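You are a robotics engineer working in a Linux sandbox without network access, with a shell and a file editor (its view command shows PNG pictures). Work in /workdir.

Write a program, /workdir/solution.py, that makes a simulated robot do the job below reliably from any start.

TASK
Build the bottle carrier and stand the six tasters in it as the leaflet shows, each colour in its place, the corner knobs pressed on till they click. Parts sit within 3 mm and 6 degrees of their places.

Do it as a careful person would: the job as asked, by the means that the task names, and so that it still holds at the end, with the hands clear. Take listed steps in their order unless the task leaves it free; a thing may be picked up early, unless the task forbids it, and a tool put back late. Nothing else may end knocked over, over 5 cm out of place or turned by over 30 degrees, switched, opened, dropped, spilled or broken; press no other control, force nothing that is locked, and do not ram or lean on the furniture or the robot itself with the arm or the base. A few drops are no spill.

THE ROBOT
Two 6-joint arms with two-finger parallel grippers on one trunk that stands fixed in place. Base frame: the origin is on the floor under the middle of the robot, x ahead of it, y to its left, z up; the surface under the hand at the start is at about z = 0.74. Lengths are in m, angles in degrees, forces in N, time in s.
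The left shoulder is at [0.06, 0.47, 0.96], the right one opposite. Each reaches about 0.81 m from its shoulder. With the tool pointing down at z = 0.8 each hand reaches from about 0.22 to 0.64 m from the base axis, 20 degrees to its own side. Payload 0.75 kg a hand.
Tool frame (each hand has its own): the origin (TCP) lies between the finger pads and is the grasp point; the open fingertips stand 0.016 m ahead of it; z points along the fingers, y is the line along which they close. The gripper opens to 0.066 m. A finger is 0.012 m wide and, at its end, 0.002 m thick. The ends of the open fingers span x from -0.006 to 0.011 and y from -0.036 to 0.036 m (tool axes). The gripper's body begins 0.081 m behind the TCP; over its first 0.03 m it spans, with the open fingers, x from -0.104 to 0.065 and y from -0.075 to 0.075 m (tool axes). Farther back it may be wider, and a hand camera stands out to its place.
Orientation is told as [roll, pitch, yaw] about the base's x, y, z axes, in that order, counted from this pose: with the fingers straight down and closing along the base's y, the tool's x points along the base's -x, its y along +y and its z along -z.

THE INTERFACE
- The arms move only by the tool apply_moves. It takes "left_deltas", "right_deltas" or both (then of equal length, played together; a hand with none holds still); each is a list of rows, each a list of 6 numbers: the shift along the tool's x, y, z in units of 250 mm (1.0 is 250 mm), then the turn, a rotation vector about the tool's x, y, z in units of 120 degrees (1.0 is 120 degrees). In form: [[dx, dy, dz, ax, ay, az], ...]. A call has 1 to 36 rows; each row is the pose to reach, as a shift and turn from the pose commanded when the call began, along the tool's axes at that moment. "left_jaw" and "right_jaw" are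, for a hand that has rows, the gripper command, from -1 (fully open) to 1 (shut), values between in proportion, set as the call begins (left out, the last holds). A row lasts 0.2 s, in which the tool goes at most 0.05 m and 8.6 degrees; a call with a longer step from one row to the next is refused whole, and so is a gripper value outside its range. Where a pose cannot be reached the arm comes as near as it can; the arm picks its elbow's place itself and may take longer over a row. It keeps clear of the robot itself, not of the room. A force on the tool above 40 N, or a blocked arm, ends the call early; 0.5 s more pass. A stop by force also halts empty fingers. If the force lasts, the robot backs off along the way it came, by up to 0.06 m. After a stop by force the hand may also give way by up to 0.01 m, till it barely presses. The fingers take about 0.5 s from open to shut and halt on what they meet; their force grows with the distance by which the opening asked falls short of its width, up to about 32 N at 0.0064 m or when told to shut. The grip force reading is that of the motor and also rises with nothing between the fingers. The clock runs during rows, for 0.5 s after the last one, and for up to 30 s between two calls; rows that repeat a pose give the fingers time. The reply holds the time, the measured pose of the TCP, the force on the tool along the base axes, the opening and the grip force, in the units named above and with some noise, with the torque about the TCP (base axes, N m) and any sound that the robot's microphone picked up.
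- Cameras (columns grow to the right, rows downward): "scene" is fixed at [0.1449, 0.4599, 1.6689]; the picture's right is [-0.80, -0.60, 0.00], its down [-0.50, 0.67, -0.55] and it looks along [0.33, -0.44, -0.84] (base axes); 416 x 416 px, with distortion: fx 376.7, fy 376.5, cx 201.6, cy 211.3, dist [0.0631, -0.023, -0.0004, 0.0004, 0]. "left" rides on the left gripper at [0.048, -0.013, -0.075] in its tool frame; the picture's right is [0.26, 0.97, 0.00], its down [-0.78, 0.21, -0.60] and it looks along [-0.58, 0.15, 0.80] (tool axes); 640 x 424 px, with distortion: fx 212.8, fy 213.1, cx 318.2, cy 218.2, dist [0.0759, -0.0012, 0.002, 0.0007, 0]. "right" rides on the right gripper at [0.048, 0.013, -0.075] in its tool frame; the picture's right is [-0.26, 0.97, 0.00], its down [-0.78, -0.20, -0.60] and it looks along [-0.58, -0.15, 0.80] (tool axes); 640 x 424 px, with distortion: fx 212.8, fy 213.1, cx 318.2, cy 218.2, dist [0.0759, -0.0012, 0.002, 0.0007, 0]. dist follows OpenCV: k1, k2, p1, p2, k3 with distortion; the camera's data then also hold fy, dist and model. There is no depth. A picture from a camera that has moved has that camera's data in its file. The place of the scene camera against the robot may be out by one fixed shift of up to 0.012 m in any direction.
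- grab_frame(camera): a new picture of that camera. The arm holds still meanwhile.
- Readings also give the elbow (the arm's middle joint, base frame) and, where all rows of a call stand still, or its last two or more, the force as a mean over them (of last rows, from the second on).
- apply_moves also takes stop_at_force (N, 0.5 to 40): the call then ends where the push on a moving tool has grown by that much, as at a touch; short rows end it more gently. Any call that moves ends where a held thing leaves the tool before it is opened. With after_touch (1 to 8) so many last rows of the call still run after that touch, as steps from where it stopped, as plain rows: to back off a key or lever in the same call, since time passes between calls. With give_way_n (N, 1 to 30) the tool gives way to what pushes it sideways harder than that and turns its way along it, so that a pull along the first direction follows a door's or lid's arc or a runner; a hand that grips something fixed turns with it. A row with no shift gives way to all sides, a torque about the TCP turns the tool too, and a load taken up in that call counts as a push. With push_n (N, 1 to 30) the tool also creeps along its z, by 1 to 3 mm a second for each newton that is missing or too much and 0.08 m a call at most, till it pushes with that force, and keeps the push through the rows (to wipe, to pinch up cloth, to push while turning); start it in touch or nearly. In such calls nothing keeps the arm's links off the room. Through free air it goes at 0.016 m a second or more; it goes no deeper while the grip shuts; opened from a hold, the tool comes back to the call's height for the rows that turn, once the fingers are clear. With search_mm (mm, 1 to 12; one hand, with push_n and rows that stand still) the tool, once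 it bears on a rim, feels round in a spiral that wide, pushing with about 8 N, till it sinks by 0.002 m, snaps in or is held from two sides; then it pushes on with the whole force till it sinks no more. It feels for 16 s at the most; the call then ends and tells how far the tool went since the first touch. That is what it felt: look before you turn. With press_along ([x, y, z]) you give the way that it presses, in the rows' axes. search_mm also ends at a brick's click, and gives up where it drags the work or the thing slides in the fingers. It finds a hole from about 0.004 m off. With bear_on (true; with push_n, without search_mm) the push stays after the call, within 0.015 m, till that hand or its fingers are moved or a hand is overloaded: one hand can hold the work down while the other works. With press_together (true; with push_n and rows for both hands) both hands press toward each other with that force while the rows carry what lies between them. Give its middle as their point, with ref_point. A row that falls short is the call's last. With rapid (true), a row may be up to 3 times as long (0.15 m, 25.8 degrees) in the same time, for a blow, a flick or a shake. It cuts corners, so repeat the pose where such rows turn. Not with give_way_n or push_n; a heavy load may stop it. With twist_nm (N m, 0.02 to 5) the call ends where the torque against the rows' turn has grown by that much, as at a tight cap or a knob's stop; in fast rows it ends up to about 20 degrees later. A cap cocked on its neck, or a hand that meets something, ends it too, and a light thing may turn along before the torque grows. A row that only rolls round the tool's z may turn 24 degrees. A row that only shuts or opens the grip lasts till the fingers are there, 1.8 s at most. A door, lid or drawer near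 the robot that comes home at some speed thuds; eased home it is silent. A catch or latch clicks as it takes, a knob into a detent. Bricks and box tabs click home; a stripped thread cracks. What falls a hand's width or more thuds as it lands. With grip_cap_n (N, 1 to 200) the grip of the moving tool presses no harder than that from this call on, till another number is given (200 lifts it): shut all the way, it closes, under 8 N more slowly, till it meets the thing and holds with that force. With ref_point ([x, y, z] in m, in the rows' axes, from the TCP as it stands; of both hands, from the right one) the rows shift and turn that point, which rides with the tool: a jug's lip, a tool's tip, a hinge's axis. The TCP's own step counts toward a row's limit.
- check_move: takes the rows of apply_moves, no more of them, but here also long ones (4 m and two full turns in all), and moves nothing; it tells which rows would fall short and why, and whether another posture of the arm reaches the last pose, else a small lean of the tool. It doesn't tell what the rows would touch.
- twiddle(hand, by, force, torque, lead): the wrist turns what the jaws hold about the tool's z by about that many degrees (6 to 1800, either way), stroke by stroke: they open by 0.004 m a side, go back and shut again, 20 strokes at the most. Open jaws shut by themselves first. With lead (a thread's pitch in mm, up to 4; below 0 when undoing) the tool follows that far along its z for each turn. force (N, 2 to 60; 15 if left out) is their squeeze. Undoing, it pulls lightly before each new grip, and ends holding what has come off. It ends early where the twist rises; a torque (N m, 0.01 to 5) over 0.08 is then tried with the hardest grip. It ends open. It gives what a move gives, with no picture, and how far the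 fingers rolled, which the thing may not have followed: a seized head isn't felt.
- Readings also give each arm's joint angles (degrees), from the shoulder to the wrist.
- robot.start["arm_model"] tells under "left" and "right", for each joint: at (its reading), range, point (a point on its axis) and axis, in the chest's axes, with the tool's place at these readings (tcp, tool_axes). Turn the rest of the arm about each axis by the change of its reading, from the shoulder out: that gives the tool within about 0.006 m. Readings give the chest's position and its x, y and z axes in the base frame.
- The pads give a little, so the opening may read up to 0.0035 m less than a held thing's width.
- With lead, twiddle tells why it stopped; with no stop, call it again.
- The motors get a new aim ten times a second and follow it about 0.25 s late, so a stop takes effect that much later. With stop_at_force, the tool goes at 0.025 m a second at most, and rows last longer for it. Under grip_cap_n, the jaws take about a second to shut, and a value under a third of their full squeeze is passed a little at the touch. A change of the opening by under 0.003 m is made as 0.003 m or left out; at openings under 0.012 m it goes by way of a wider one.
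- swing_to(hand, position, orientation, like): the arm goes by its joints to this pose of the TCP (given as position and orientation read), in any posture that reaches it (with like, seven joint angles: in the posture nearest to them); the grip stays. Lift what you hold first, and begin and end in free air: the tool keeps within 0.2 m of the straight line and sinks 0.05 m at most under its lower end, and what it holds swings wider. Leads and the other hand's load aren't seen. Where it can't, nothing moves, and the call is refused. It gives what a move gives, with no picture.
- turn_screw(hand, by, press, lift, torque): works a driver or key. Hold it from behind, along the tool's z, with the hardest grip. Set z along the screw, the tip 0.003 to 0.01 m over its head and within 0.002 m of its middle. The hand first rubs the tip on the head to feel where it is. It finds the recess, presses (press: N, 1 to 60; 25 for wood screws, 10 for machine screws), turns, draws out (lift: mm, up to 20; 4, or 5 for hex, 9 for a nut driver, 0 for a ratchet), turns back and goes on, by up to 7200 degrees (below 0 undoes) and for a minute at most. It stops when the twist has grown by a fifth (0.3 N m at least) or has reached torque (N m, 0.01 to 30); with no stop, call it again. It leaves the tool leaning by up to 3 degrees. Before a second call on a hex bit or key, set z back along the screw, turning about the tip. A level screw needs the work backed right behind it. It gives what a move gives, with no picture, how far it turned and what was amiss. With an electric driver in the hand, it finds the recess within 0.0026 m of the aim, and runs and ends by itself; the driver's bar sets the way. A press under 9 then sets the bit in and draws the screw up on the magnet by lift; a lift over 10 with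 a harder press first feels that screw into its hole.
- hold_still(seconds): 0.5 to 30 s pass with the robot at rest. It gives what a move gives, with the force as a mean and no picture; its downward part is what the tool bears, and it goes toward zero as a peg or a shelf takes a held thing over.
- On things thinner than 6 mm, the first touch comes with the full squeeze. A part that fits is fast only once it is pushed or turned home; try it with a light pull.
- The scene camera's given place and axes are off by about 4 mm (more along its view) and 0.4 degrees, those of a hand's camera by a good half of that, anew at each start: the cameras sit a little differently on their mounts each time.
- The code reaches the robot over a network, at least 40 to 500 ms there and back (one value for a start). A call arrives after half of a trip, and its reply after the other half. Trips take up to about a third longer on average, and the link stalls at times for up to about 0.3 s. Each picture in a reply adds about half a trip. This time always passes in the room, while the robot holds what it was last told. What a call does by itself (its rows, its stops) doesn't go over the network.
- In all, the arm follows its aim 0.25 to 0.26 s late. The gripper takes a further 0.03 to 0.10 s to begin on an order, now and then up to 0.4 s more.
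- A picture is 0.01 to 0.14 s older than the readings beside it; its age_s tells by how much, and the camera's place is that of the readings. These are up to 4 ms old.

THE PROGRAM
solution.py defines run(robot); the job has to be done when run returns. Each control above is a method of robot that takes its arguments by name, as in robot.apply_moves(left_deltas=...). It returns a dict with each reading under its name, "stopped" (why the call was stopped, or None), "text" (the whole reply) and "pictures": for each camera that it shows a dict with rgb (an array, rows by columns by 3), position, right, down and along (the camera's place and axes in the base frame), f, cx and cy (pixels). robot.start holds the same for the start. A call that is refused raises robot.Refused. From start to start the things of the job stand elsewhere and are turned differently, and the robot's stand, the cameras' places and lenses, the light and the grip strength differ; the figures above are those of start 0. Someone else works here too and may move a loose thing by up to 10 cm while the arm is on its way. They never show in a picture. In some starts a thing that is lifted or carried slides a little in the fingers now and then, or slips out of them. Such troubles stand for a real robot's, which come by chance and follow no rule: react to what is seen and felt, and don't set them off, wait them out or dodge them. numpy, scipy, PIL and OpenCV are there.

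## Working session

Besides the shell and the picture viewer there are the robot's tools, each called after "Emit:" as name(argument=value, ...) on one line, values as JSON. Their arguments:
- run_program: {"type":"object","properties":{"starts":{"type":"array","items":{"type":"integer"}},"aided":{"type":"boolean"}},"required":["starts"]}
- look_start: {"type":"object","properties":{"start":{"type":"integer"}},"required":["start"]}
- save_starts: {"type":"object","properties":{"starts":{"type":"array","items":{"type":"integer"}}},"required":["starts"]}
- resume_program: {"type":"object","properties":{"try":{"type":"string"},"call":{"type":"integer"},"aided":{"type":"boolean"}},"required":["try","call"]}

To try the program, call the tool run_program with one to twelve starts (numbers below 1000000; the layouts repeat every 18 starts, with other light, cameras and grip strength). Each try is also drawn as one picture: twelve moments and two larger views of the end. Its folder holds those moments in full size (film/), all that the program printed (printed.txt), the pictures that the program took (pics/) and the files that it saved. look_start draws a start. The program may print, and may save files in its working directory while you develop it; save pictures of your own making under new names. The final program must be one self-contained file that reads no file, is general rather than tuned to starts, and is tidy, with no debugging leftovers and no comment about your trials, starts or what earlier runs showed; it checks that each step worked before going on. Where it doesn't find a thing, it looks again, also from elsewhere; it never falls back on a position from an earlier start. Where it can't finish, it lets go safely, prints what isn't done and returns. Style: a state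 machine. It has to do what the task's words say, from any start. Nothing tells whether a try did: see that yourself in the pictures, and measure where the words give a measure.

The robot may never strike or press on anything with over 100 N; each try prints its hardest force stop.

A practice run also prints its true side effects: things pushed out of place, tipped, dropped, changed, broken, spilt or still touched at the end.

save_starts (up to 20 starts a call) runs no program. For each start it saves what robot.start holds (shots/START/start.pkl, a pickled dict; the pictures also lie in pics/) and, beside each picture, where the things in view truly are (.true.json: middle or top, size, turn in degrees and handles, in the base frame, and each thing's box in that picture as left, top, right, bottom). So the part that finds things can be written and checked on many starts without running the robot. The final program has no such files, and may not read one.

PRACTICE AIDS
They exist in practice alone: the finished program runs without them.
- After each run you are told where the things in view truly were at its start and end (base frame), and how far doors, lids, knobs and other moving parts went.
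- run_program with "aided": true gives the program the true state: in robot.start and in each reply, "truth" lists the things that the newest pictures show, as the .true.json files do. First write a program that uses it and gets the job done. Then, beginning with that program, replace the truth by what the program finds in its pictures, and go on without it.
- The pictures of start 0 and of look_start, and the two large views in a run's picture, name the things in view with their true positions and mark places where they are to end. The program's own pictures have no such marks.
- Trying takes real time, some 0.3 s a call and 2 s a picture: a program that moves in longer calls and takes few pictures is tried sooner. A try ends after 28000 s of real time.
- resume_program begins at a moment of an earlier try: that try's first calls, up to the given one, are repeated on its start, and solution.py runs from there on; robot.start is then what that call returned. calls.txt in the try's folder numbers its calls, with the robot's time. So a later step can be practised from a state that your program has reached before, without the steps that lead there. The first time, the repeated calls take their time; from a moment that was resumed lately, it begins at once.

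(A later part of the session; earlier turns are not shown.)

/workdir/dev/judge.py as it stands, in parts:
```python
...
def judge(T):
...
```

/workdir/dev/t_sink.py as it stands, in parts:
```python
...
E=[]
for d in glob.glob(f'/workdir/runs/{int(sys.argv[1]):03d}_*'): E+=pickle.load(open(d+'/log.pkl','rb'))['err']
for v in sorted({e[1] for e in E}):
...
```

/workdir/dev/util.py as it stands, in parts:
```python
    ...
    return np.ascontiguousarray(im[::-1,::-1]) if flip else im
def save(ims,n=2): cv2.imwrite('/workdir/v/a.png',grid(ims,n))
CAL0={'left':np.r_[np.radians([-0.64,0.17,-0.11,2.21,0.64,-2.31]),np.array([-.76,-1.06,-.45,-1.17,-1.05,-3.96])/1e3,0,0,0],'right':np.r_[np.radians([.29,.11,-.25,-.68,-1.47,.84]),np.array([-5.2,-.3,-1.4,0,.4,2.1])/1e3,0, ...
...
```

Emit:
run_program(starts=[1008,1009,1010,1011,1012])

```text
start 1008: the program ran to its end; ended at 2217 s after 912 calls; force stops 0; side effects: none; picture: runs/051_start1008/film.png
truly, at the start (base frame, m): carrier base middle [0.419, 0.043, 0.782], turned 22.0 degrees; side slat middle [0.332, 0.337, 0.765], turned -90.0 degrees; side slat middle [0.368, 0.337, 0.765], turned -90.0 degrees; side slat middle [0.404, 0.337, 0.765], turned -90.0 degrees; side slat middle [0.44, 0.336, 0.765], turned -90.0 degrees; long divider middle [0.476, 0.336, 0.772], turned -90.0 degrees; short divider middle [0.512, 0.336, 0.772], turned -90.0 degrees; short divider middle [0.548, 0.336, 0.772], turned -90.0 degrees; end board middle [0.584, 0.336, 0.78], turned -90.0 degrees; end board middle [0.62, 0.336, 0.78], turned -90.0 degrees; berry taster bottle middle [0.625, -0.239, 0.788], turned 167.0 degrees; ginger taster bottle middle [0.465, -0.302, 0.798], turned 130.0 degrees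; lime taster bottle middle [0.544, -0.379, 0.798], turned 40.0 degrees; lime taster bottle middle [0.425, -0.23, 0.798], turned -108.0 degrees; ginger taster bottle middle [0.621, -0.387, 0.788], turned -149.0 degrees; berry taster bottle middle [0.286, -0.166, 0.788], turned 64.0 degrees
truly, at the end (base frame, m): carrier base middle [0.362, 0.041, 0.782], turned 2.0 degrees; side slat middle [0.36, 0.095, 0.769], turned 2.0 degrees; side slat middle [0.364, -0.014, 0.769], turned 2.0 degrees; side slat middle [0.36, 0.095, 0.799], turned 2.0 degrees; side slat middle [0.364, -0.014, 0.799], turned 2.0 degrees; long divider middle [0.362, 0.041, 0.776], turned 2.0 degrees; short divider middle [0.336, 0.039, 0.776], turned 93.0 degrees; short divider middle [0.389, 0.041, 0.776], turned 92.0 degrees; end board middle [0.281, 0.038, 0.784], turned 92.0 degrees; end board middle [0.443, 0.043, 0.784], turned 92.0 degrees; berry taster bottle middle [0.417, 0.016, 0.802], turned -178.0 degrees; ginger taster bottle middle [0.364, 0.015, 0.802], turned 130.0 degrees; lime taster bottle middle [0.414, 0.068, 0.802], turned 85.0 degrees; lime taster bottle middle [0.309, 0.014, 0.802], turned -109.0 degrees; ginger taster bottle middle [0.361, 0.066, 0.802], turned -103.0 degrees; berry taster bottle middle [0.308, 0.065, 0.802], turned -26.0 degrees

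start 1009: the program ran to its end; ended at 2598 s after 1035 calls; force stops 0; side effects: none; picture: runs/051_start1009/film.png
truly, at the start (base frame, m): carrier base middle [0.396, 0.096, 0.782], turned 20.0 degrees; side slat middle [0.313, 0.336, 0.765], turned -78.0 degrees; side slat middle [0.348, 0.343, 0.765], turned -78.0 degrees; side slat middle [0.383, 0.351, 0.765], turned -78.0 degrees; side slat middle [0.419, 0.358, 0.765], turned -78.0 degrees; long divider middle [0.454, 0.365, 0.772], turned -78.0 degrees; short divider middle [0.489, 0.373, 0.772], turned -78.0 degrees; short divider middle [0.524, 0.38, 0.772], turned -78.0 degrees; end board middle [0.56, 0.387, 0.78], turned -78.0 degrees; end board middle [0.595, 0.395, 0.78], turned -78.0 degrees; berry taster bottle middle [0.497, -0.108, 0.798], turned 0.0 degrees; ginger taster bottle middle [0.308, -0.264, 0.788], turned -125.0 degrees; lime taster bottle middle [0.568, -0.29, 0.798], turned 174.0 degrees; lime taster bottle middle [0.423, -0.142, 0.798], turned -147.0 degrees; ginger taster bottle middle [0.66, -0.122, 0.762], turned 90.0 degrees; berry taster bottle middle [0.29, -0.091, 0.788], turned -156.0 degrees
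truly, at the end (base frame, m): carrier base middle [0.36, 0.05, 0.782], turned 4.0 degrees; side slat middle [0.356, 0.104, 0.769], turned 4.0 degrees; side slat middle [0.364, -0.004, 0.769], turned 4.0 degrees; side slat middle [0.356, 0.104, 0.799], turned 4.0 degrees; side slat middle [0.364, -0.004, 0.799], turned 4.0 degrees; long divider middle [0.36, 0.051, 0.776], turned 4.0 degrees; short divider middle [0.334, 0.049, 0.776], turned 95.0 degrees; short divider middle [0.386, 0.052, 0.776], turned 94.0 degrees; end board middle [0.28, 0.044, 0.784], turned -86.0 degrees; end board middle [0.44, 0.055, 0.784], turned 94.0 degrees; berry taster bottle middle [0.306, 0.075, 0.802], turned 165.0 degrees; ginger taster bottle middle [0.358, 0.076, 0.802], turned -80.0 degrees; lime taster bottle middle [0.31, 0.02, 0.802], turned 174.0 degrees; lime taster bottle middle [0.41, 0.08, 0.802], turned -102.0 degrees; ginger taster bottle middle [0.362, 0.023, 0.802], turned 175.0 degrees; berry taster bottle middle [0.415, 0.026, 0.802], turned -171.0 degrees
pick: the yellow bottle isn't where it was

start 1010: the program ran to its end; ended at 1991 s after 858 calls; force stops 0; side effects: none; picture: runs/051_start1010/film.png
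truly, at the start (base frame, m): carrier base middle [0.48, 0.04, 0.782], turned 159.0 degrees; side slat middle [0.3, 0.293, 0.765], turned -90.0 degrees; side slat middle [0.336, 0.293, 0.765], turned -90.0 degrees; side slat middle [0.372, 0.293, 0.765], turned -90.0 degrees; side slat middle [0.408, 0.293, 0.765], turned -90.0 degrees; long divider middle [0.444, 0.293, 0.772], turned -90.0 degrees; short divider middle [0.48, 0.293, 0.772], turned -90.0 degrees; short divider middle [0.516, 0.293, 0.772], turned -90.0 degrees; end board middle [0.552, 0.293, 0.78], turned -90.0 degrees; end board middle [0.588, 0.293, 0.78], turned -90.0 degrees; berry taster bottle middle [0.363, -0.409, 0.798], turned -154.0 degrees; ginger taster bottle middle [0.621, -0.429, 0.788], turned -2.0 degrees; lime taster bottle middle [0.506, -0.387, 0.798], turned -80.0 degrees; lime taster bottle middle [0.441, -0.277, 0.798], turned 67.0 degrees; ginger taster bottle middle [0.606, -0.222, 0.788], turned -112.0 degrees; berry taster bottle middle [0.285, -0.421, 0.788], turned 75.0 degrees
truly, at the end (base frame, m): carrier base middle [0.367, 0.04, 0.782], turned -177.0 degrees; side slat middle [0.364, 0.094, 0.769], turned 3.0 degrees; side slat middle [0.37, -0.014, 0.769], turned 3.0 degrees; side slat middle [0.364, 0.094, 0.799], turned 3.0 degrees; side slat middle [0.37, -0.014, 0.799], turned 3.0 degrees; long divider middle [0.368, 0.04, 0.776], turned 3.0 degrees; short divider middle [0.394, 0.041, 0.776], turned 93.0 degrees; short divider middle [0.342, 0.038, 0.776], turned 93.0 degrees; end board middle [0.287, 0.035, 0.784], turned 93.0 degrees; end board middle [0.448, 0.044, 0.784], turned 93.0 degrees; berry taster bottle middle [0.313, 0.064, 0.802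], turned 115.0 degrees; ginger taster bottle middle [0.368, 0.014, 0.802], turned -2.0 degrees; lime taster bottle middle [0.316, 0.01, 0.802], turned -80.0 degrees; lime taster bottle middle [0.419, 0.069, 0.802], turned 112.0 degrees; ginger taster bottle middle [0.366, 0.065, 0.802], turned -52.0 degrees; berry taster bottle middle [0.421, 0.016, 0.802], turned 15.0 degrees

start 1011: the program ran to its end; ended at 2356 s after 978 calls; force stops 0; side effects: none; picture: runs/051_start1011/film.png
truly, at the start (base frame, m): carrier base middle [0.478, 0.111, 0.782], turned 82.0 degrees; side slat middle [0.297, 0.428, 0.765], turned -90.0 degrees; side slat middle [0.333, 0.428, 0.765], turned -90.0 degrees; side slat middle [0.369, 0.428, 0.765], turned -90.0 degrees; side slat middle [0.405, 0.428, 0.765], turned -90.0 degrees; long divider middle [0.441, 0.428, 0.772], turned -90.0 degrees; short divider middle [0.477, 0.428, 0.772], turned -90.0 degrees; short divider middle [0.513, 0.429, 0.772], turned -90.0 degrees; end board middle [0.549, 0.429, 0.78], turned -90.0 degrees; end board middle [0.585, 0.429, 0.78], turned -90.0 degrees; berry taster bottle middle [0.623, -0.148, 0.788], turned 156.0 degrees; ginger taster bottle middle [0.308, -0.071, 0.788], turned -98.0 degrees; lime taster bottle middle [0.417, -0.075, 0.798], turned -34.0 degrees; lime taster bottle middle [0.557, 0.031, 0.762], turned -180.0 degrees; ginger taster bottle middle [0.543, -0.243, 0.798], turned 0.0 degrees; berry taster bottle middle [0.465, -0.239, 0.798], turned 103.0 degrees
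truly, at the end (base frame, m): carrier base middle [0.335, 0.071, 0.782], turned 82.0 degrees; side slat middle [0.389, 0.063, 0.769], turned -98.0 degrees; side slat middle [0.282, 0.079, 0.769], turned -99.0 degrees; side slat middle [0.389, 0.063, 0.799], turned -98.0 degrees; side slat middle [0.282, 0.079, 0.799], turned -99.0 degrees; long divider middle [0.335, 0.071, 0.776], turned -98.0 degrees; short divider middle [0.339, 0.097, 0.776], turned 171.0 degrees; short divider middle [0.331, 0.045, 0.776], turned 171.0 degrees; end board middle [0.347, 0.151, 0.784], turned -8.0 degrees; end board middle [0.324, -0.009, 0.784], turned -8.0 degrees; berry taster bottle middle [0.37, 0.118, 0.802], turned -145.0 degrees; ginger taster bottle middle [0.361, 0.067, 0.802], turned 22.0 degrees; lime taster bottle middle [0.353, 0.015, 0.802], turned 131.0 degrees; lime taster bottle middle [0.318, 0.127, 0.802], turned 7.0 degrees; ginger taster bottle middle [0.309, 0.075, 0.802], turned -135.0 degrees; berry taster bottle middle [0.301, 0.021, 0.802], turned 103.0 degrees

start 1012: the program ran to its end; ended at 2321 s after 1051 calls; force stops 0; side effects: none; picture: runs/051_start1012/film.png
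truly, at the start (base frame, m): carrier base middle [0.425, 0.033, 0.782], turned 38.0 degrees; side slat middle [0.3, 0.315, 0.765], turned -90.0 degrees; side slat middle [0.336, 0.315, 0.765], turned -90.0 degrees; side slat middle [0.372, 0.315, 0.765], turned -90.0 degrees; side slat middle [0.408, 0.315, 0.765], turned -90.0 degrees; long divider middle [0.444, 0.315, 0.772], turned -90.0 degrees; short divider middle [0.48, 0.315, 0.772], turned -90.0 degrees; short divider middle [0.516, 0.315, 0.772], turned -90.0 degrees; end board middle [0.552, 0.315, 0.78], turned -90.0 degrees; end board middle [0.588, 0.315, 0.78], turned -90.0 degrees; berry taster bottle middle [0.659, -0.166, 0.762], turned -98.0 degrees; ginger taster bottle middle [0.419, -0.36, 0.798], turned -27.0 degrees; lime taster bottle middle [0.615, -0.394, 0.788], turned -80.0 degrees; lime taster bottle middle [0.382, -0.24, 0.798], turned -11.0 degrees; ginger taster bottle middle [0.512, -0.147, 0.798], turned -138.0 degrees; berry taster bottle middle [0.615, -0.256, 0.788], turned -110.0 degrees
truly, at the end (base frame, m): carrier base middle [0.363, 0.044, 0.782], turned 69.0 degrees; side slat middle [0.414, 0.024, 0.769], turned -111.0 degrees; side slat middle [0.313, 0.064, 0.769], turned -111.0 degrees; side slat middle [0.414, 0.024, 0.799], turned -111.0 degrees; side slat middle [0.313, 0.064, 0.799], turned -111.0 degrees; long divider middle [0.363, 0.044, 0.776], turned -111.0 degrees; short divider middle [0.354, 0.02, 0.776], turned 156.0 degrees; short divider middle [0.373, 0.068, 0.776], turned -22.0 degrees; end board middle [0.393, 0.119, 0.784], turned -21.0 degrees; end board middle [0.334, -0.031, 0.784], turned -21.0 degrees; berry taster bottle middle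 [0.32, 0.006, 0.802], turned 31.0 degrees; ginger taster bottle middle [0.388, 0.035, 0.802], turned -177.0 degrees; lime taster bottle middle [0.358, 0.103, 0.802], turned -34.0 degrees; lime taster bottle middle [0.368, -0.015, 0.802], turned -10.0 degrees; ginger taster bottle middle [0.339, 0.055, 0.802], turned 72.0 degrees; berry taster bottle middle [0.406, 0.084, 0.802], turned -43.0 degrees
```

```bash
cd /workdir; md5sum solution.py; ls runs/051_start1008 runs/051_start1008/film; ls runs/051_start1008/pics | tail -3; head -c 600 runs/051_start1008/film/999_*.json; echo; cat runs/051_start10*/printed.txt
cat > dev/jt.py <<'E'
# usage: jt.py < lines "start: bx by byaw | name x y z yaw; ..." (mm) : end-state errors from the reply's text
import sys,numpy as np
from judge import judge
N=dict(s='side slat',L='long divider',d='short divider',e='end board',R='berry taster bottle',Y='ginger taster bottle',G='lime taster bottle',B='carrier base')
for line in sys.stdin:
    if ':' not in line: continue
    st,rest=line.split(':'); T=[]
    for it in rest.split(';'):
        n,*v=it.split(); v=list(map(float,v))+[0]; T.append(dict(name=N[n],centre=np.array(v[:3])/1e3,yaw=v[3]))
    o=judge(T); b=[np.linalg.norm(d) for n,d,y,t in o if 'bottle' in n]; p=[np.linalg.norm(d) for n,d,y,t in o if 'bottle' not in n]
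    print(st,len(p),'boards max %.1f mm %d deg;'%(max(p),max(abs(y) for n,d,y,t in o)),len(b),'bottles',np.round(b,1))
E
cd dev; python jt.py <<'E'
1008: B 362 41 782 2; s 360 95 769 2; s 364 -14 769 2; s 360 95 799 2; s 364 -14 799 2; L 362 41 776 2; d 336 39 776 93; d 389 41 776 92; e 281 38 784 92; e 443 43 784 92; R 417 16 802; Y 364 15 802; G 414 68 802; G 309 14 802; Y 361 66 802; R 308 65 802
1009: B 360 50 782 4; s 356 104 769 4; s 364 -4 769 4; s 356 104 799 4; s 364 -4 799 4; L 360 51 776 4; d 334 49 776 95; d 386 52 776 94; e 280 44 784 -86; e 440 55 784 94; R 306 75 802; Y 358 76 802; G 310 20 802; G 410 80 802; Y 362 23 802; R 415 26 802
1010: B 367 40 782 -177; s 364 94 769 3; s 370 -14 769 3; s 364 94 799 3; s 370 -14 799 3; L 368 40 776 3; d 394 41 776 93; d 342 38 776 93; e 287 35 784 93; e 448 44 784 93; R 313 64 802; Y 368 14 802; G 316 10 802; G 419 69 802; Y 366 65 802; R 421 16 802
1011: B 335 71 782 82; s 389 63 769 -98; s 282 79 769 -99; s 389 63 799 -98; s 282 79 799 -99; L 335 71 776 -98; d 339 97 776 171; d 331 45 776 171; e 347 151 784 -8; e 324 -9 784 -8; R 370 118 802; Y 361 67 802; G 353 15 802; G 318 127 802; Y 309 75 802; R 301 21 802
1012: B 363 44 782 69; s 414 24 769 -111; s 313 64 769 -111; s 414 24 799 -111; s 313 64 799 -111; L 363 44 776 -111; d 354 20 776 156; d 373 68 776 -22; e 393 119 784 -21; e 334 -31 784 -21; R 320 6 802; Y 388 35 802; G 358 103 802; G 368 -15 802; Y 339 55 802; R 406 84 802
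E
```

```text
5d9a48ab2f99d6ceb49d682289d891f2  solution.py
runs/051_start1008:
calls.txt
film
film.png
pics
printed.txt
solution.py

runs/051_start1008/film:
00_0s.png
01_58s.png
02_100s.png
03_184s.png
04_326s.png
05_539s.png
06_747s.png
07_1036s.png
08_1282s.png
09_1585s.png
10_1856s.png
11_2217s.png
973_left.png
975_left.json
975_left.png

pick: the yellow bottle isn't where it was
1008 9 boards max 1.2 mm 1 deg; 6 bottles [1.7 1.1 1.2 1.8 1.3 0.8]
1009 9 boards max 1.0 mm 1 deg; 6 bottles [2.5 0.3 0.6 0.6 0.9 1.7]
1010 9 boards max 1.4 mm 0 deg; 6 bottles [0.6 0.5 1.1 1.  1.3 0.6]
1011 9 boards max 0.8 mm 1 deg; 6 bottles [2.2 0.4 0.8 1.7 0.4 1.8]
1012 9 boards max 1.1 mm 3 deg; 6 bottles [1.6 0.7 0.9 0.9 1.7 0.5]head: cannot open 'runs/051_start1008/film/999_*.json' for reading: No such file or directory
```

View /workdir/runs/051_start1008/film.png

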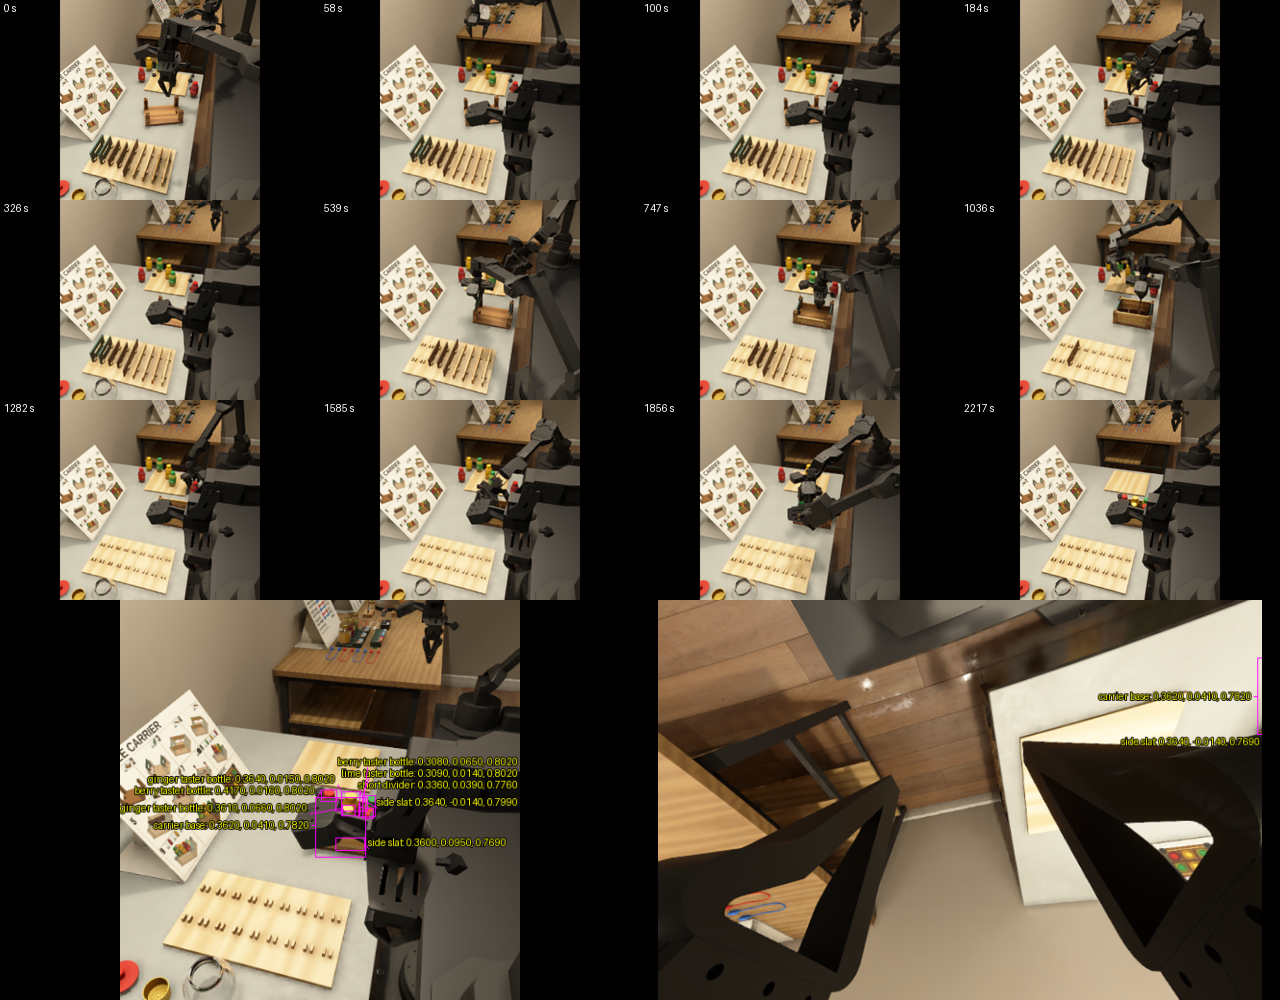

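```bash
cd /workdir/dev; cat > ends.py <<'E'
# usage: ends.py N : two of the last overhead pictures of each try -> v/a.png
import sys,glob,cv2,numpy as np
ims=[]
for d in sorted(glob.glob(f'/workdir/runs/{int(sys.argv[1]):03d}_*')):
    f=sorted(glob.glob(d+'/pics/*_left.png'),key=lambda f:int(f.split('/')[-1].split('_')[0]))
    row=[]
    for g in (f[-4],f[-2]):
        im=cv2.imread(g)[::-1,::-1]; im=(255*(im/255.)**.7).astype(np.uint8)
        im=cv2.resize(im[70:370,150:470],None,fx=1.0,fy=1.0).copy(); cv2.putText(im,d[-4:],(5,20),0,.6,(255,0,255),2); row.append(im)
    ims.append(np.vstack(row))
cv2.imwrite('/workdir/v/a.png',np.hstack(ims))
E
python ends.py 51
```

```text
(no output)
```

View /workdir/v/a.png

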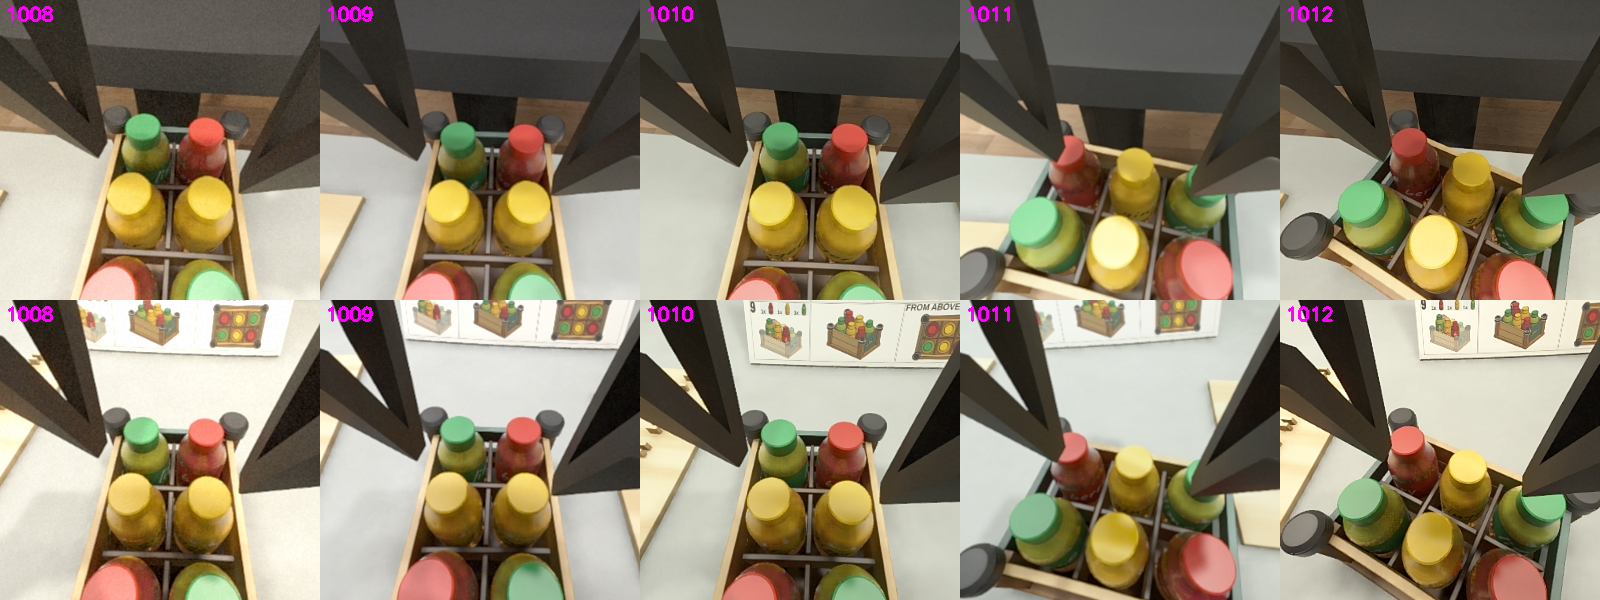

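Emit:
run_program(starts=[1013,1014,1015,1016,1017])

```text
start 1013: the program ran to its end; ended at 2574 s after 985 calls; force stops 0; side effects: none; picture: runs/052_start1013/film.png
truly, at the start (base frame, m): carrier base middle [0.488, 0.016, 0.782], turned -114.0 degrees; side slat middle [0.35, 0.259, 0.765], turned -88.0 degrees; side slat middle [0.386, 0.26, 0.765], turned -88.0 degrees; side slat middle [0.422, 0.261, 0.765], turned -88.0 degrees; side slat middle [0.458, 0.262, 0.765], turned -88.0 degrees; long divider middle [0.494, 0.263, 0.772], turned -88.0 degrees; short divider middle [0.53, 0.264, 0.772], turned -88.0 degrees; short divider middle [0.566, 0.265, 0.772], turned -88.0 degrees; end board middle [0.602, 0.266, 0.78], turned -88.0 degrees; end board middle [0.638, 0.267, 0.78], turned -88.0 degrees; berry taster bottle middle [0.617, -0.152, 0.798], turned -162.0 degrees; ginger taster bottle middle [0.573, -0.342, 0.798], turned -93.0 degrees; lime taster bottle middle [0.657, -0.256, 0.788], turned 25.0 degrees; lime taster bottle middle [0.335, -0.195, 0.788], turned 43.0 degrees; ginger taster bottle middle [0.533, -0.149, 0.798], turned 118.0 degrees; berry taster bottle middle [0.678, -0.353, 0.788], turned 104.0 degrees
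truly, at the end (base frame, m): carrier base middle [0.407, 0.08, 0.782], turned -171.0 degrees; side slat middle [0.399, 0.133, 0.769], turned 9.0 degrees; side slat middle [0.415, 0.026, 0.769], turned 9.0 degrees; side slat middle [0.399, 0.133, 0.799], turned 9.0 degrees; side slat middle [0.416, 0.026, 0.799], turned 9.0 degrees; long divider middle [0.407, 0.08, 0.776], turned 9.0 degrees; short divider middle [0.433, 0.084, 0.776], turned 99.0 degrees; short divider middle [0.381, 0.076, 0.776], turned 99.0 degrees; end board middle [0.328, 0.067, 0.784], turned -81.0 degrees; end board middle [0.487, 0.092, 0.784], turned -81.0 degrees; berry taster bottle middle [0.351, 0.098, 0.802], turned -132.0 degrees; ginger taster bottle middle [0.412, 0.053, 0.802], turned -64.0 degrees; lime taster bottle middle [0.359, 0.046, 0.802], turned 24.0 degrees; lime taster bottle middle [0.455, 0.113, 0.802], turned 133.0 degrees; ginger taster bottle middle [0.404, 0.105, 0.802], turned 178.0 degrees; berry taster bottle middle [0.464, 0.062, 0.802], turned 163.0 degrees

start 1014: the program ran to its end; ended at 2322 s after 967 calls; force stops 0; side effects: none; picture: runs/052_start1014/film.png
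truly, at the start (base frame, m): carrier base middle [0.473, 0.071, 0.782], turned 55.0 degrees; side slat middle [0.308, 0.323, 0.765], turned -81.0 degrees; side slat middle [0.344, 0.329, 0.765], turned -81.0 degrees; side slat middle [0.379, 0.335, 0.765], turned -81.0 degrees; side slat middle [0.415, 0.34, 0.765], turned -81.0 degrees; long divider middle [0.45, 0.346, 0.772], turned -81.0 degrees; short divider middle [0.486, 0.352, 0.772], turned -81.0 degrees; short divider middle [0.521, 0.357, 0.772], turned -81.0 degrees; end board middle [0.557, 0.363, 0.78], turned -81.0 degrees; end board middle [0.593, 0.369, 0.78], turned -81.0 degrees; berry taster bottle middle [0.579, -0.24, 0.798], turned -154.0 degrees; ginger taster bottle middle [0.41, -0.283, 0.798], turned -90.0 degrees; lime taster bottle middle [0.51, -0.31, 0.798], turned -168.0 degrees; lime taster bottle middle [0.305, -0.102, 0.788], turned -56.0 degrees; ginger taster bottle middle [0.397, -0.216, 0.798], turned 40.0 degrees; berry taster bottle middle [0.463, -0.215, 0.798], turned 0.0 degrees
truly, at the end (base frame, m): carrier base middle [0.351, 0.041, 0.782], turned 72.0 degrees; side slat middle [0.403, 0.023, 0.769], turned -108.0 degrees; side slat middle [0.3, 0.057, 0.769], turned -108.0 degrees; side slat middle [0.403, 0.023, 0.799], turned -108.0 degrees; side slat middle [0.3, 0.057, 0.799], turned -108.0 degrees; long divider middle [0.351, 0.041, 0.776], turned -108.0 degrees; short divider middle [0.343, 0.016, 0.776], turned 161.0 degrees; short divider middle [0.359, 0.066, 0.776], turned 161.0 degrees; end board middle [0.377, 0.117, 0.784], turned -18.0 degrees; end board middle [0.326, -0.036, 0.784], turned -18.0 degrees; berry taster bottle middle [0.393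, 0.083, 0.802], turned -105.0 degrees; ginger taster bottle middle [0.327, 0.049, 0.802], turned -75.0 degrees; lime taster bottle middle [0.359, -0.016, 0.802], turned -169.0 degrees; lime taster bottle middle [0.342, 0.099, 0.802], turned 49.0 degrees; ginger taster bottle middle [0.376, 0.033, 0.802], turned -110.0 degrees; berry taster bottle middle [0.309, 0.0, 0.802], turned 0.0 degrees

start 1015: the program ran to its end; ended at 2803 s after 1222 calls; force stops 0; side effects: none; picture: runs/052_start1015/film.png
truly, at the start (base frame, m): carrier base middle [0.532, -0.024, 0.782], turned 80.0 degrees; side slat middle [0.35, 0.219, 0.765], turned -93.0 degrees; side slat middle [0.386, 0.217, 0.765], turned -93.0 degrees; side slat middle [0.422, 0.215, 0.765], turned -93.0 degrees; side slat middle [0.458, 0.213, 0.765], turned -93.0 degrees; long divider middle [0.494, 0.211, 0.772], turned -93.0 degrees; short divider middle [0.53, 0.209, 0.772], turned -93.0 degrees; short divider middle [0.566, 0.207, 0.772], turned -93.0 degrees; end board middle [0.602, 0.205, 0.78], turned -93.0 degrees; end board middle [0.638, 0.203, 0.78], turned -93.0 degrees; berry taster bottle middle [0.35, -0.221, 0.788], turned -33.0 degrees; ginger taster bottle middle [0.402, -0.375, 0.798], turned 25.0 degrees; lime taster bottle middle [0.672, -0.267, 0.788], turned -69.0 degrees; lime taster bottle middle [0.433, -0.264, 0.798], turned -92.0 degrees; ginger taster bottle middle [0.52, -0.389, 0.798], turned -67.0 degrees; berry taster bottle middle [0.532, -0.277, 0.798], turned 126.0 degrees
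truly, at the end (base frame, m): carrier base middle [0.402, 0.034, 0.782], turned -6.0 degrees; side slat middle [0.407, 0.088, 0.769], turned -6.0 degrees; side slat middle [0.396, -0.02, 0.769], turned -6.0 degrees; side slat middle [0.406, 0.088, 0.799], turned -6.0 degrees; side slat middle [0.396, -0.019, 0.799], turned -6.0 degrees; long divider middle [0.403, 0.034, 0.776], turned -6.0 degrees; short divider middle [0.376, 0.037, 0.776], turned 84.0 degrees; short divider middle [0.428, 0.032, 0.776], turned 85.0 degrees; end board middle [0.321, 0.042, 0.784], turned -96.0 degrees; end board middle [0.482, 0.026, 0.784], turned -96.0 degrees; berry taster bottle middle [0.452, 0.004, 0.802], turned -3.0 degrees; ginger taster bottle middle [0.407, 0.061, 0.802], turned -80.0 degrees; lime taster bottle middle [0.347, 0.015, 0.802], turned 21.0 degrees; lime taster bottle middle [0.456, 0.056, 0.802], turned 163.0 degrees; ginger taster bottle middle [0.4, 0.009, 0.802], turned -36.0 degrees; berry taster bottle middle [0.353, 0.066, 0.802], turned 156.0 degrees
pick: the knob isn't where it was
pick: the right arm didn't get there: stopped in row 9 (right hand): the held thing left the tool; the commanded pose is now the measured one

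start 1016: the program ran to its end; ended at 2694 s after 1095 calls; force stops 0; side effects: none; picture: runs/052_start1016/film.png
truly, at the start (base frame, m): carrier base middle [0.405, 0.047, 0.782], turned 11.0 degrees; side slat middle [0.314, 0.311, 0.765], turned -95.0 degrees; side slat middle [0.349, 0.307, 0.765], turned -95.0 degrees; side slat middle [0.385, 0.304, 0.765], turned -95.0 degrees; side slat middle [0.421, 0.3, 0.765], turned -95.0 degrees; long divider middle [0.457, 0.297, 0.772], turned -95.0 degrees; short divider middle [0.493, 0.293, 0.772], turned -95.0 degrees; short divider middle [0.529, 0.29, 0.772], turned -95.0 degrees; end board middle [0.564, 0.287, 0.78], turned -95.0 degrees; end board middle [0.6, 0.283, 0.78], turned -95.0 degrees; berry taster bottle middle [0.485, -0.314, 0.798], turned -52.0 degrees; ginger taster bottle middle [0.694, -0.327, 0.762], turned -94.0 degrees; lime taster bottle middle [0.424, -0.054, 0.765], turned -8.0 degrees; lime taster bottle middle [0.586, -0.249, 0.798], turned 156.0 degrees; ginger taster bottle middle [0.337, -0.302, 0.788], turned -154.0 degrees; berry taster bottle middle [0.454, -0.193, 0.798], turned -122.0 degrees
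truly, at the end (base frame, m): carrier base middle [0.365, 0.05, 0.782], turned 4.0 degrees; side slat middle [0.362, 0.104, 0.769], turned 4.0 degrees; side slat middle [0.37, -0.005, 0.769], turned 4.0 degrees; side slat middle [0.362, 0.104, 0.799], turned 4.0 degrees; side slat middle [0.37, -0.005, 0.799], turned 4.0 degrees; long divider middle [0.366, 0.05, 0.776], turned 4.0 degrees; short divider middle [0.339, 0.048, 0.776], turned 94.0 degrees; short divider middle [0.392, 0.052, 0.776], turned 94.0 degrees; end board middle [0.286, 0.043, 0.784], turned -86.0 degrees; end board middle [0.446, 0.055, 0.784], turned 94.0 degrees; berry taster bottle middle [0.421, 0.027, 0.802], turned -22.0 degrees; ginger taster bottle middle [0.367, 0.022, 0.802], turned 56.0 degrees; lime taster bottle middle [0.316, 0.019, 0.802], turned -71.0 degrees; lime taster bottle middle [0.417, 0.08, 0.802], turned -69.0 degrees; ginger taster bottle middle [0.365, 0.077, 0.802], turned 116.0 degrees; berry taster bottle middle [0.311, 0.071, 0.802], turned 148.0 degrees

start 1017: the program ran to its end; ended at 2666 s after 1030 calls; force stops 0; side effects: none; picture: runs/052_start1017/film.png
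truly, at the start (base frame, m): carrier base middle [0.504, 0.204, 0.782], turned 66.0 degrees; side slat middle [0.361, 0.469, 0.765], turned -94.0 degrees; side slat middle [0.396, 0.466, 0.765], turned -94.0 degrees; side slat middle [0.432, 0.463, 0.765], turned -94.0 degrees; side slat middle [0.468, 0.461, 0.765], turned -94.0 degrees; long divider middle [0.504, 0.458, 0.772], turned -94.0 degrees; short divider middle [0.54, 0.455, 0.772], turned -94.0 degrees; short divider middle [0.576, 0.453, 0.772], turned -94.0 degrees; end board middle [0.612, 0.45, 0.78], turned -94.0 degrees; end board middle [0.648, 0.447, 0.78], turned -94.0 degrees; berry taster bottle middle [0.584, -0.104, 0.798], turned 82.0 degrees; ginger taster bottle middle [0.308, -0.186, 0.762], turned 93.0 degrees; lime taster bottle middle [0.58, -0.204, 0.798], turned 63.0 degrees; lime taster bottle middle [0.51, -0.226, 0.798], turned 78.0 degrees; ginger taster bottle middle [0.66, -0.099, 0.788], turned 179.0 degrees; berry taster bottle middle [0.606, -0.015, 0.798], turned -24.0 degrees
truly, at the end (base frame, m): carrier base middle [0.406, 0.106, 0.782], turned 1.0 degrees; side slat middle [0.406, 0.16, 0.769], turned 1.0 degrees; side slat middle [0.408, 0.051, 0.769], turned 1.0 degrees; side slat middle [0.406, 0.16, 0.799], turned 1.0 degrees; side slat middle [0.408, 0.051, 0.799], turned 1.0 degrees; long divider middle [0.407, 0.105, 0.776], turned 1.0 degrees; short divider middle [0.433, 0.106, 0.776], turned 91.0 degrees; short divider middle [0.38, 0.105, 0.776], turned 91.0 degrees; end board middle [0.325, 0.104, 0.784], turned 91.0 degrees; end board middle [0.487, 0.107, 0.784], turned 91.0 degrees; berry taster bottle middle [0.352, 0.131, 0.802], turned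 143.0 degrees; ginger taster bottle middle [0.407, 0.078, 0.802], turned -13.0 degrees; lime taster bottle middle [0.355, 0.08, 0.802], turned -147.0 degrees; lime taster bottle middle [0.459, 0.133, 0.802], turned 78.0 degrees; ginger taster bottle middle [0.407, 0.133, 0.802], turned -106.0 degrees; berry taster bottle middle [0.461, 0.08, 0.802], turned -23.0 degrees
```

```bash
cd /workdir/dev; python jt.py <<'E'
1013: B 407 80 782 -171; s 399 133 769 9; s 415 26 769 9; s 399 133 799 9; s 416 26 799 9; L 407 80 776 9; d 433 84 776 99; d 381 76 776 99; e 328 67 784 -81; e 487 92 784 -81; R 351 98 802; Y 412 53 802; G 359 46 802; G 455 113 802; Y 404 105 802; R 464 62 802
1014: B 351 41 782 72; s 403 23 769 -108; s 300 57 769 -108; s 403 23 799 -108; s 300 57 799 -108; L 351 41 776 -108; d 343 16 776 161; d 359 66 776 161; e 377 117 784 -18; e 326 -36 784 -18; R 393 83 802; Y 327 49 802; G 359 -16 802; G 342 99 802; Y 376 33 802; R 309 0 802
1015: B 402 34 782 -6; s 407 88 769 -6; s 396 -20 769 -6; s 406 88 799 -6; s 396 -19 799 -6; L 403 34 776 -6; d 376 37 776 84; d 428 32 776 85; e 321 42 784 -96; e 482 26 784 -96; R 452 4 802; Y 407 61 802; G 347 15 802; G 456 56 802; Y 400 9 802; R 353 66 802
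1016: B 365 50 782 4; s 362 104 769 4; s 370 -5 769 4; s 362 104 799 4; s 370 -5 799 4; L 366 50 776 4; d 339 48 776 94; d 392 52 776 94; e 286 43 784 -86; e 446 55 784 94; R 421 27 802; Y 367 22 802; G 316 19 802; G 417 80 802; Y 365 77 802; R 311 71 802
1017: B 406 106 782 1; s 406 160 769 1; s 408 51 769 1; s 406 160 799 1; s 408 51 799 1; L 407 105 776 1; d 433 106 776 91; d 380 105 776 91; e 325 104 784 91; e 487 107 784 91; R 352 131 802; Y 407 78 802; G 355 80 802; G 459 133 802; Y 407 133 802; R 461 80 802
E
python ends.py 52; grep -c swing ../runs/052_start1015/calls.txt
```

```text
1013 9 boards max 0.8 mm 0 deg; 6 bottles [0.4 1.4 0.4 1.2 1.5 1.1]
1014 9 boards max 1.3 mm 1 deg; 6 bottles [0.9 1.  1.3 0.3 0.2 1.2]
1015 9 boards max 1.7 mm 1 deg; 6 bottles [1.7 2.4 1.6 1.7 1.3 0.7]
1016 9 boards max 2.0 mm 0 deg; 6 bottles [1.9 1.8 1.9 1.5 2.  1.6]
1017 9 boards max 1.4 mm 0 deg; 6 bottles [1.1 1.8 1.6 1.  1.7 2.2]
6
```

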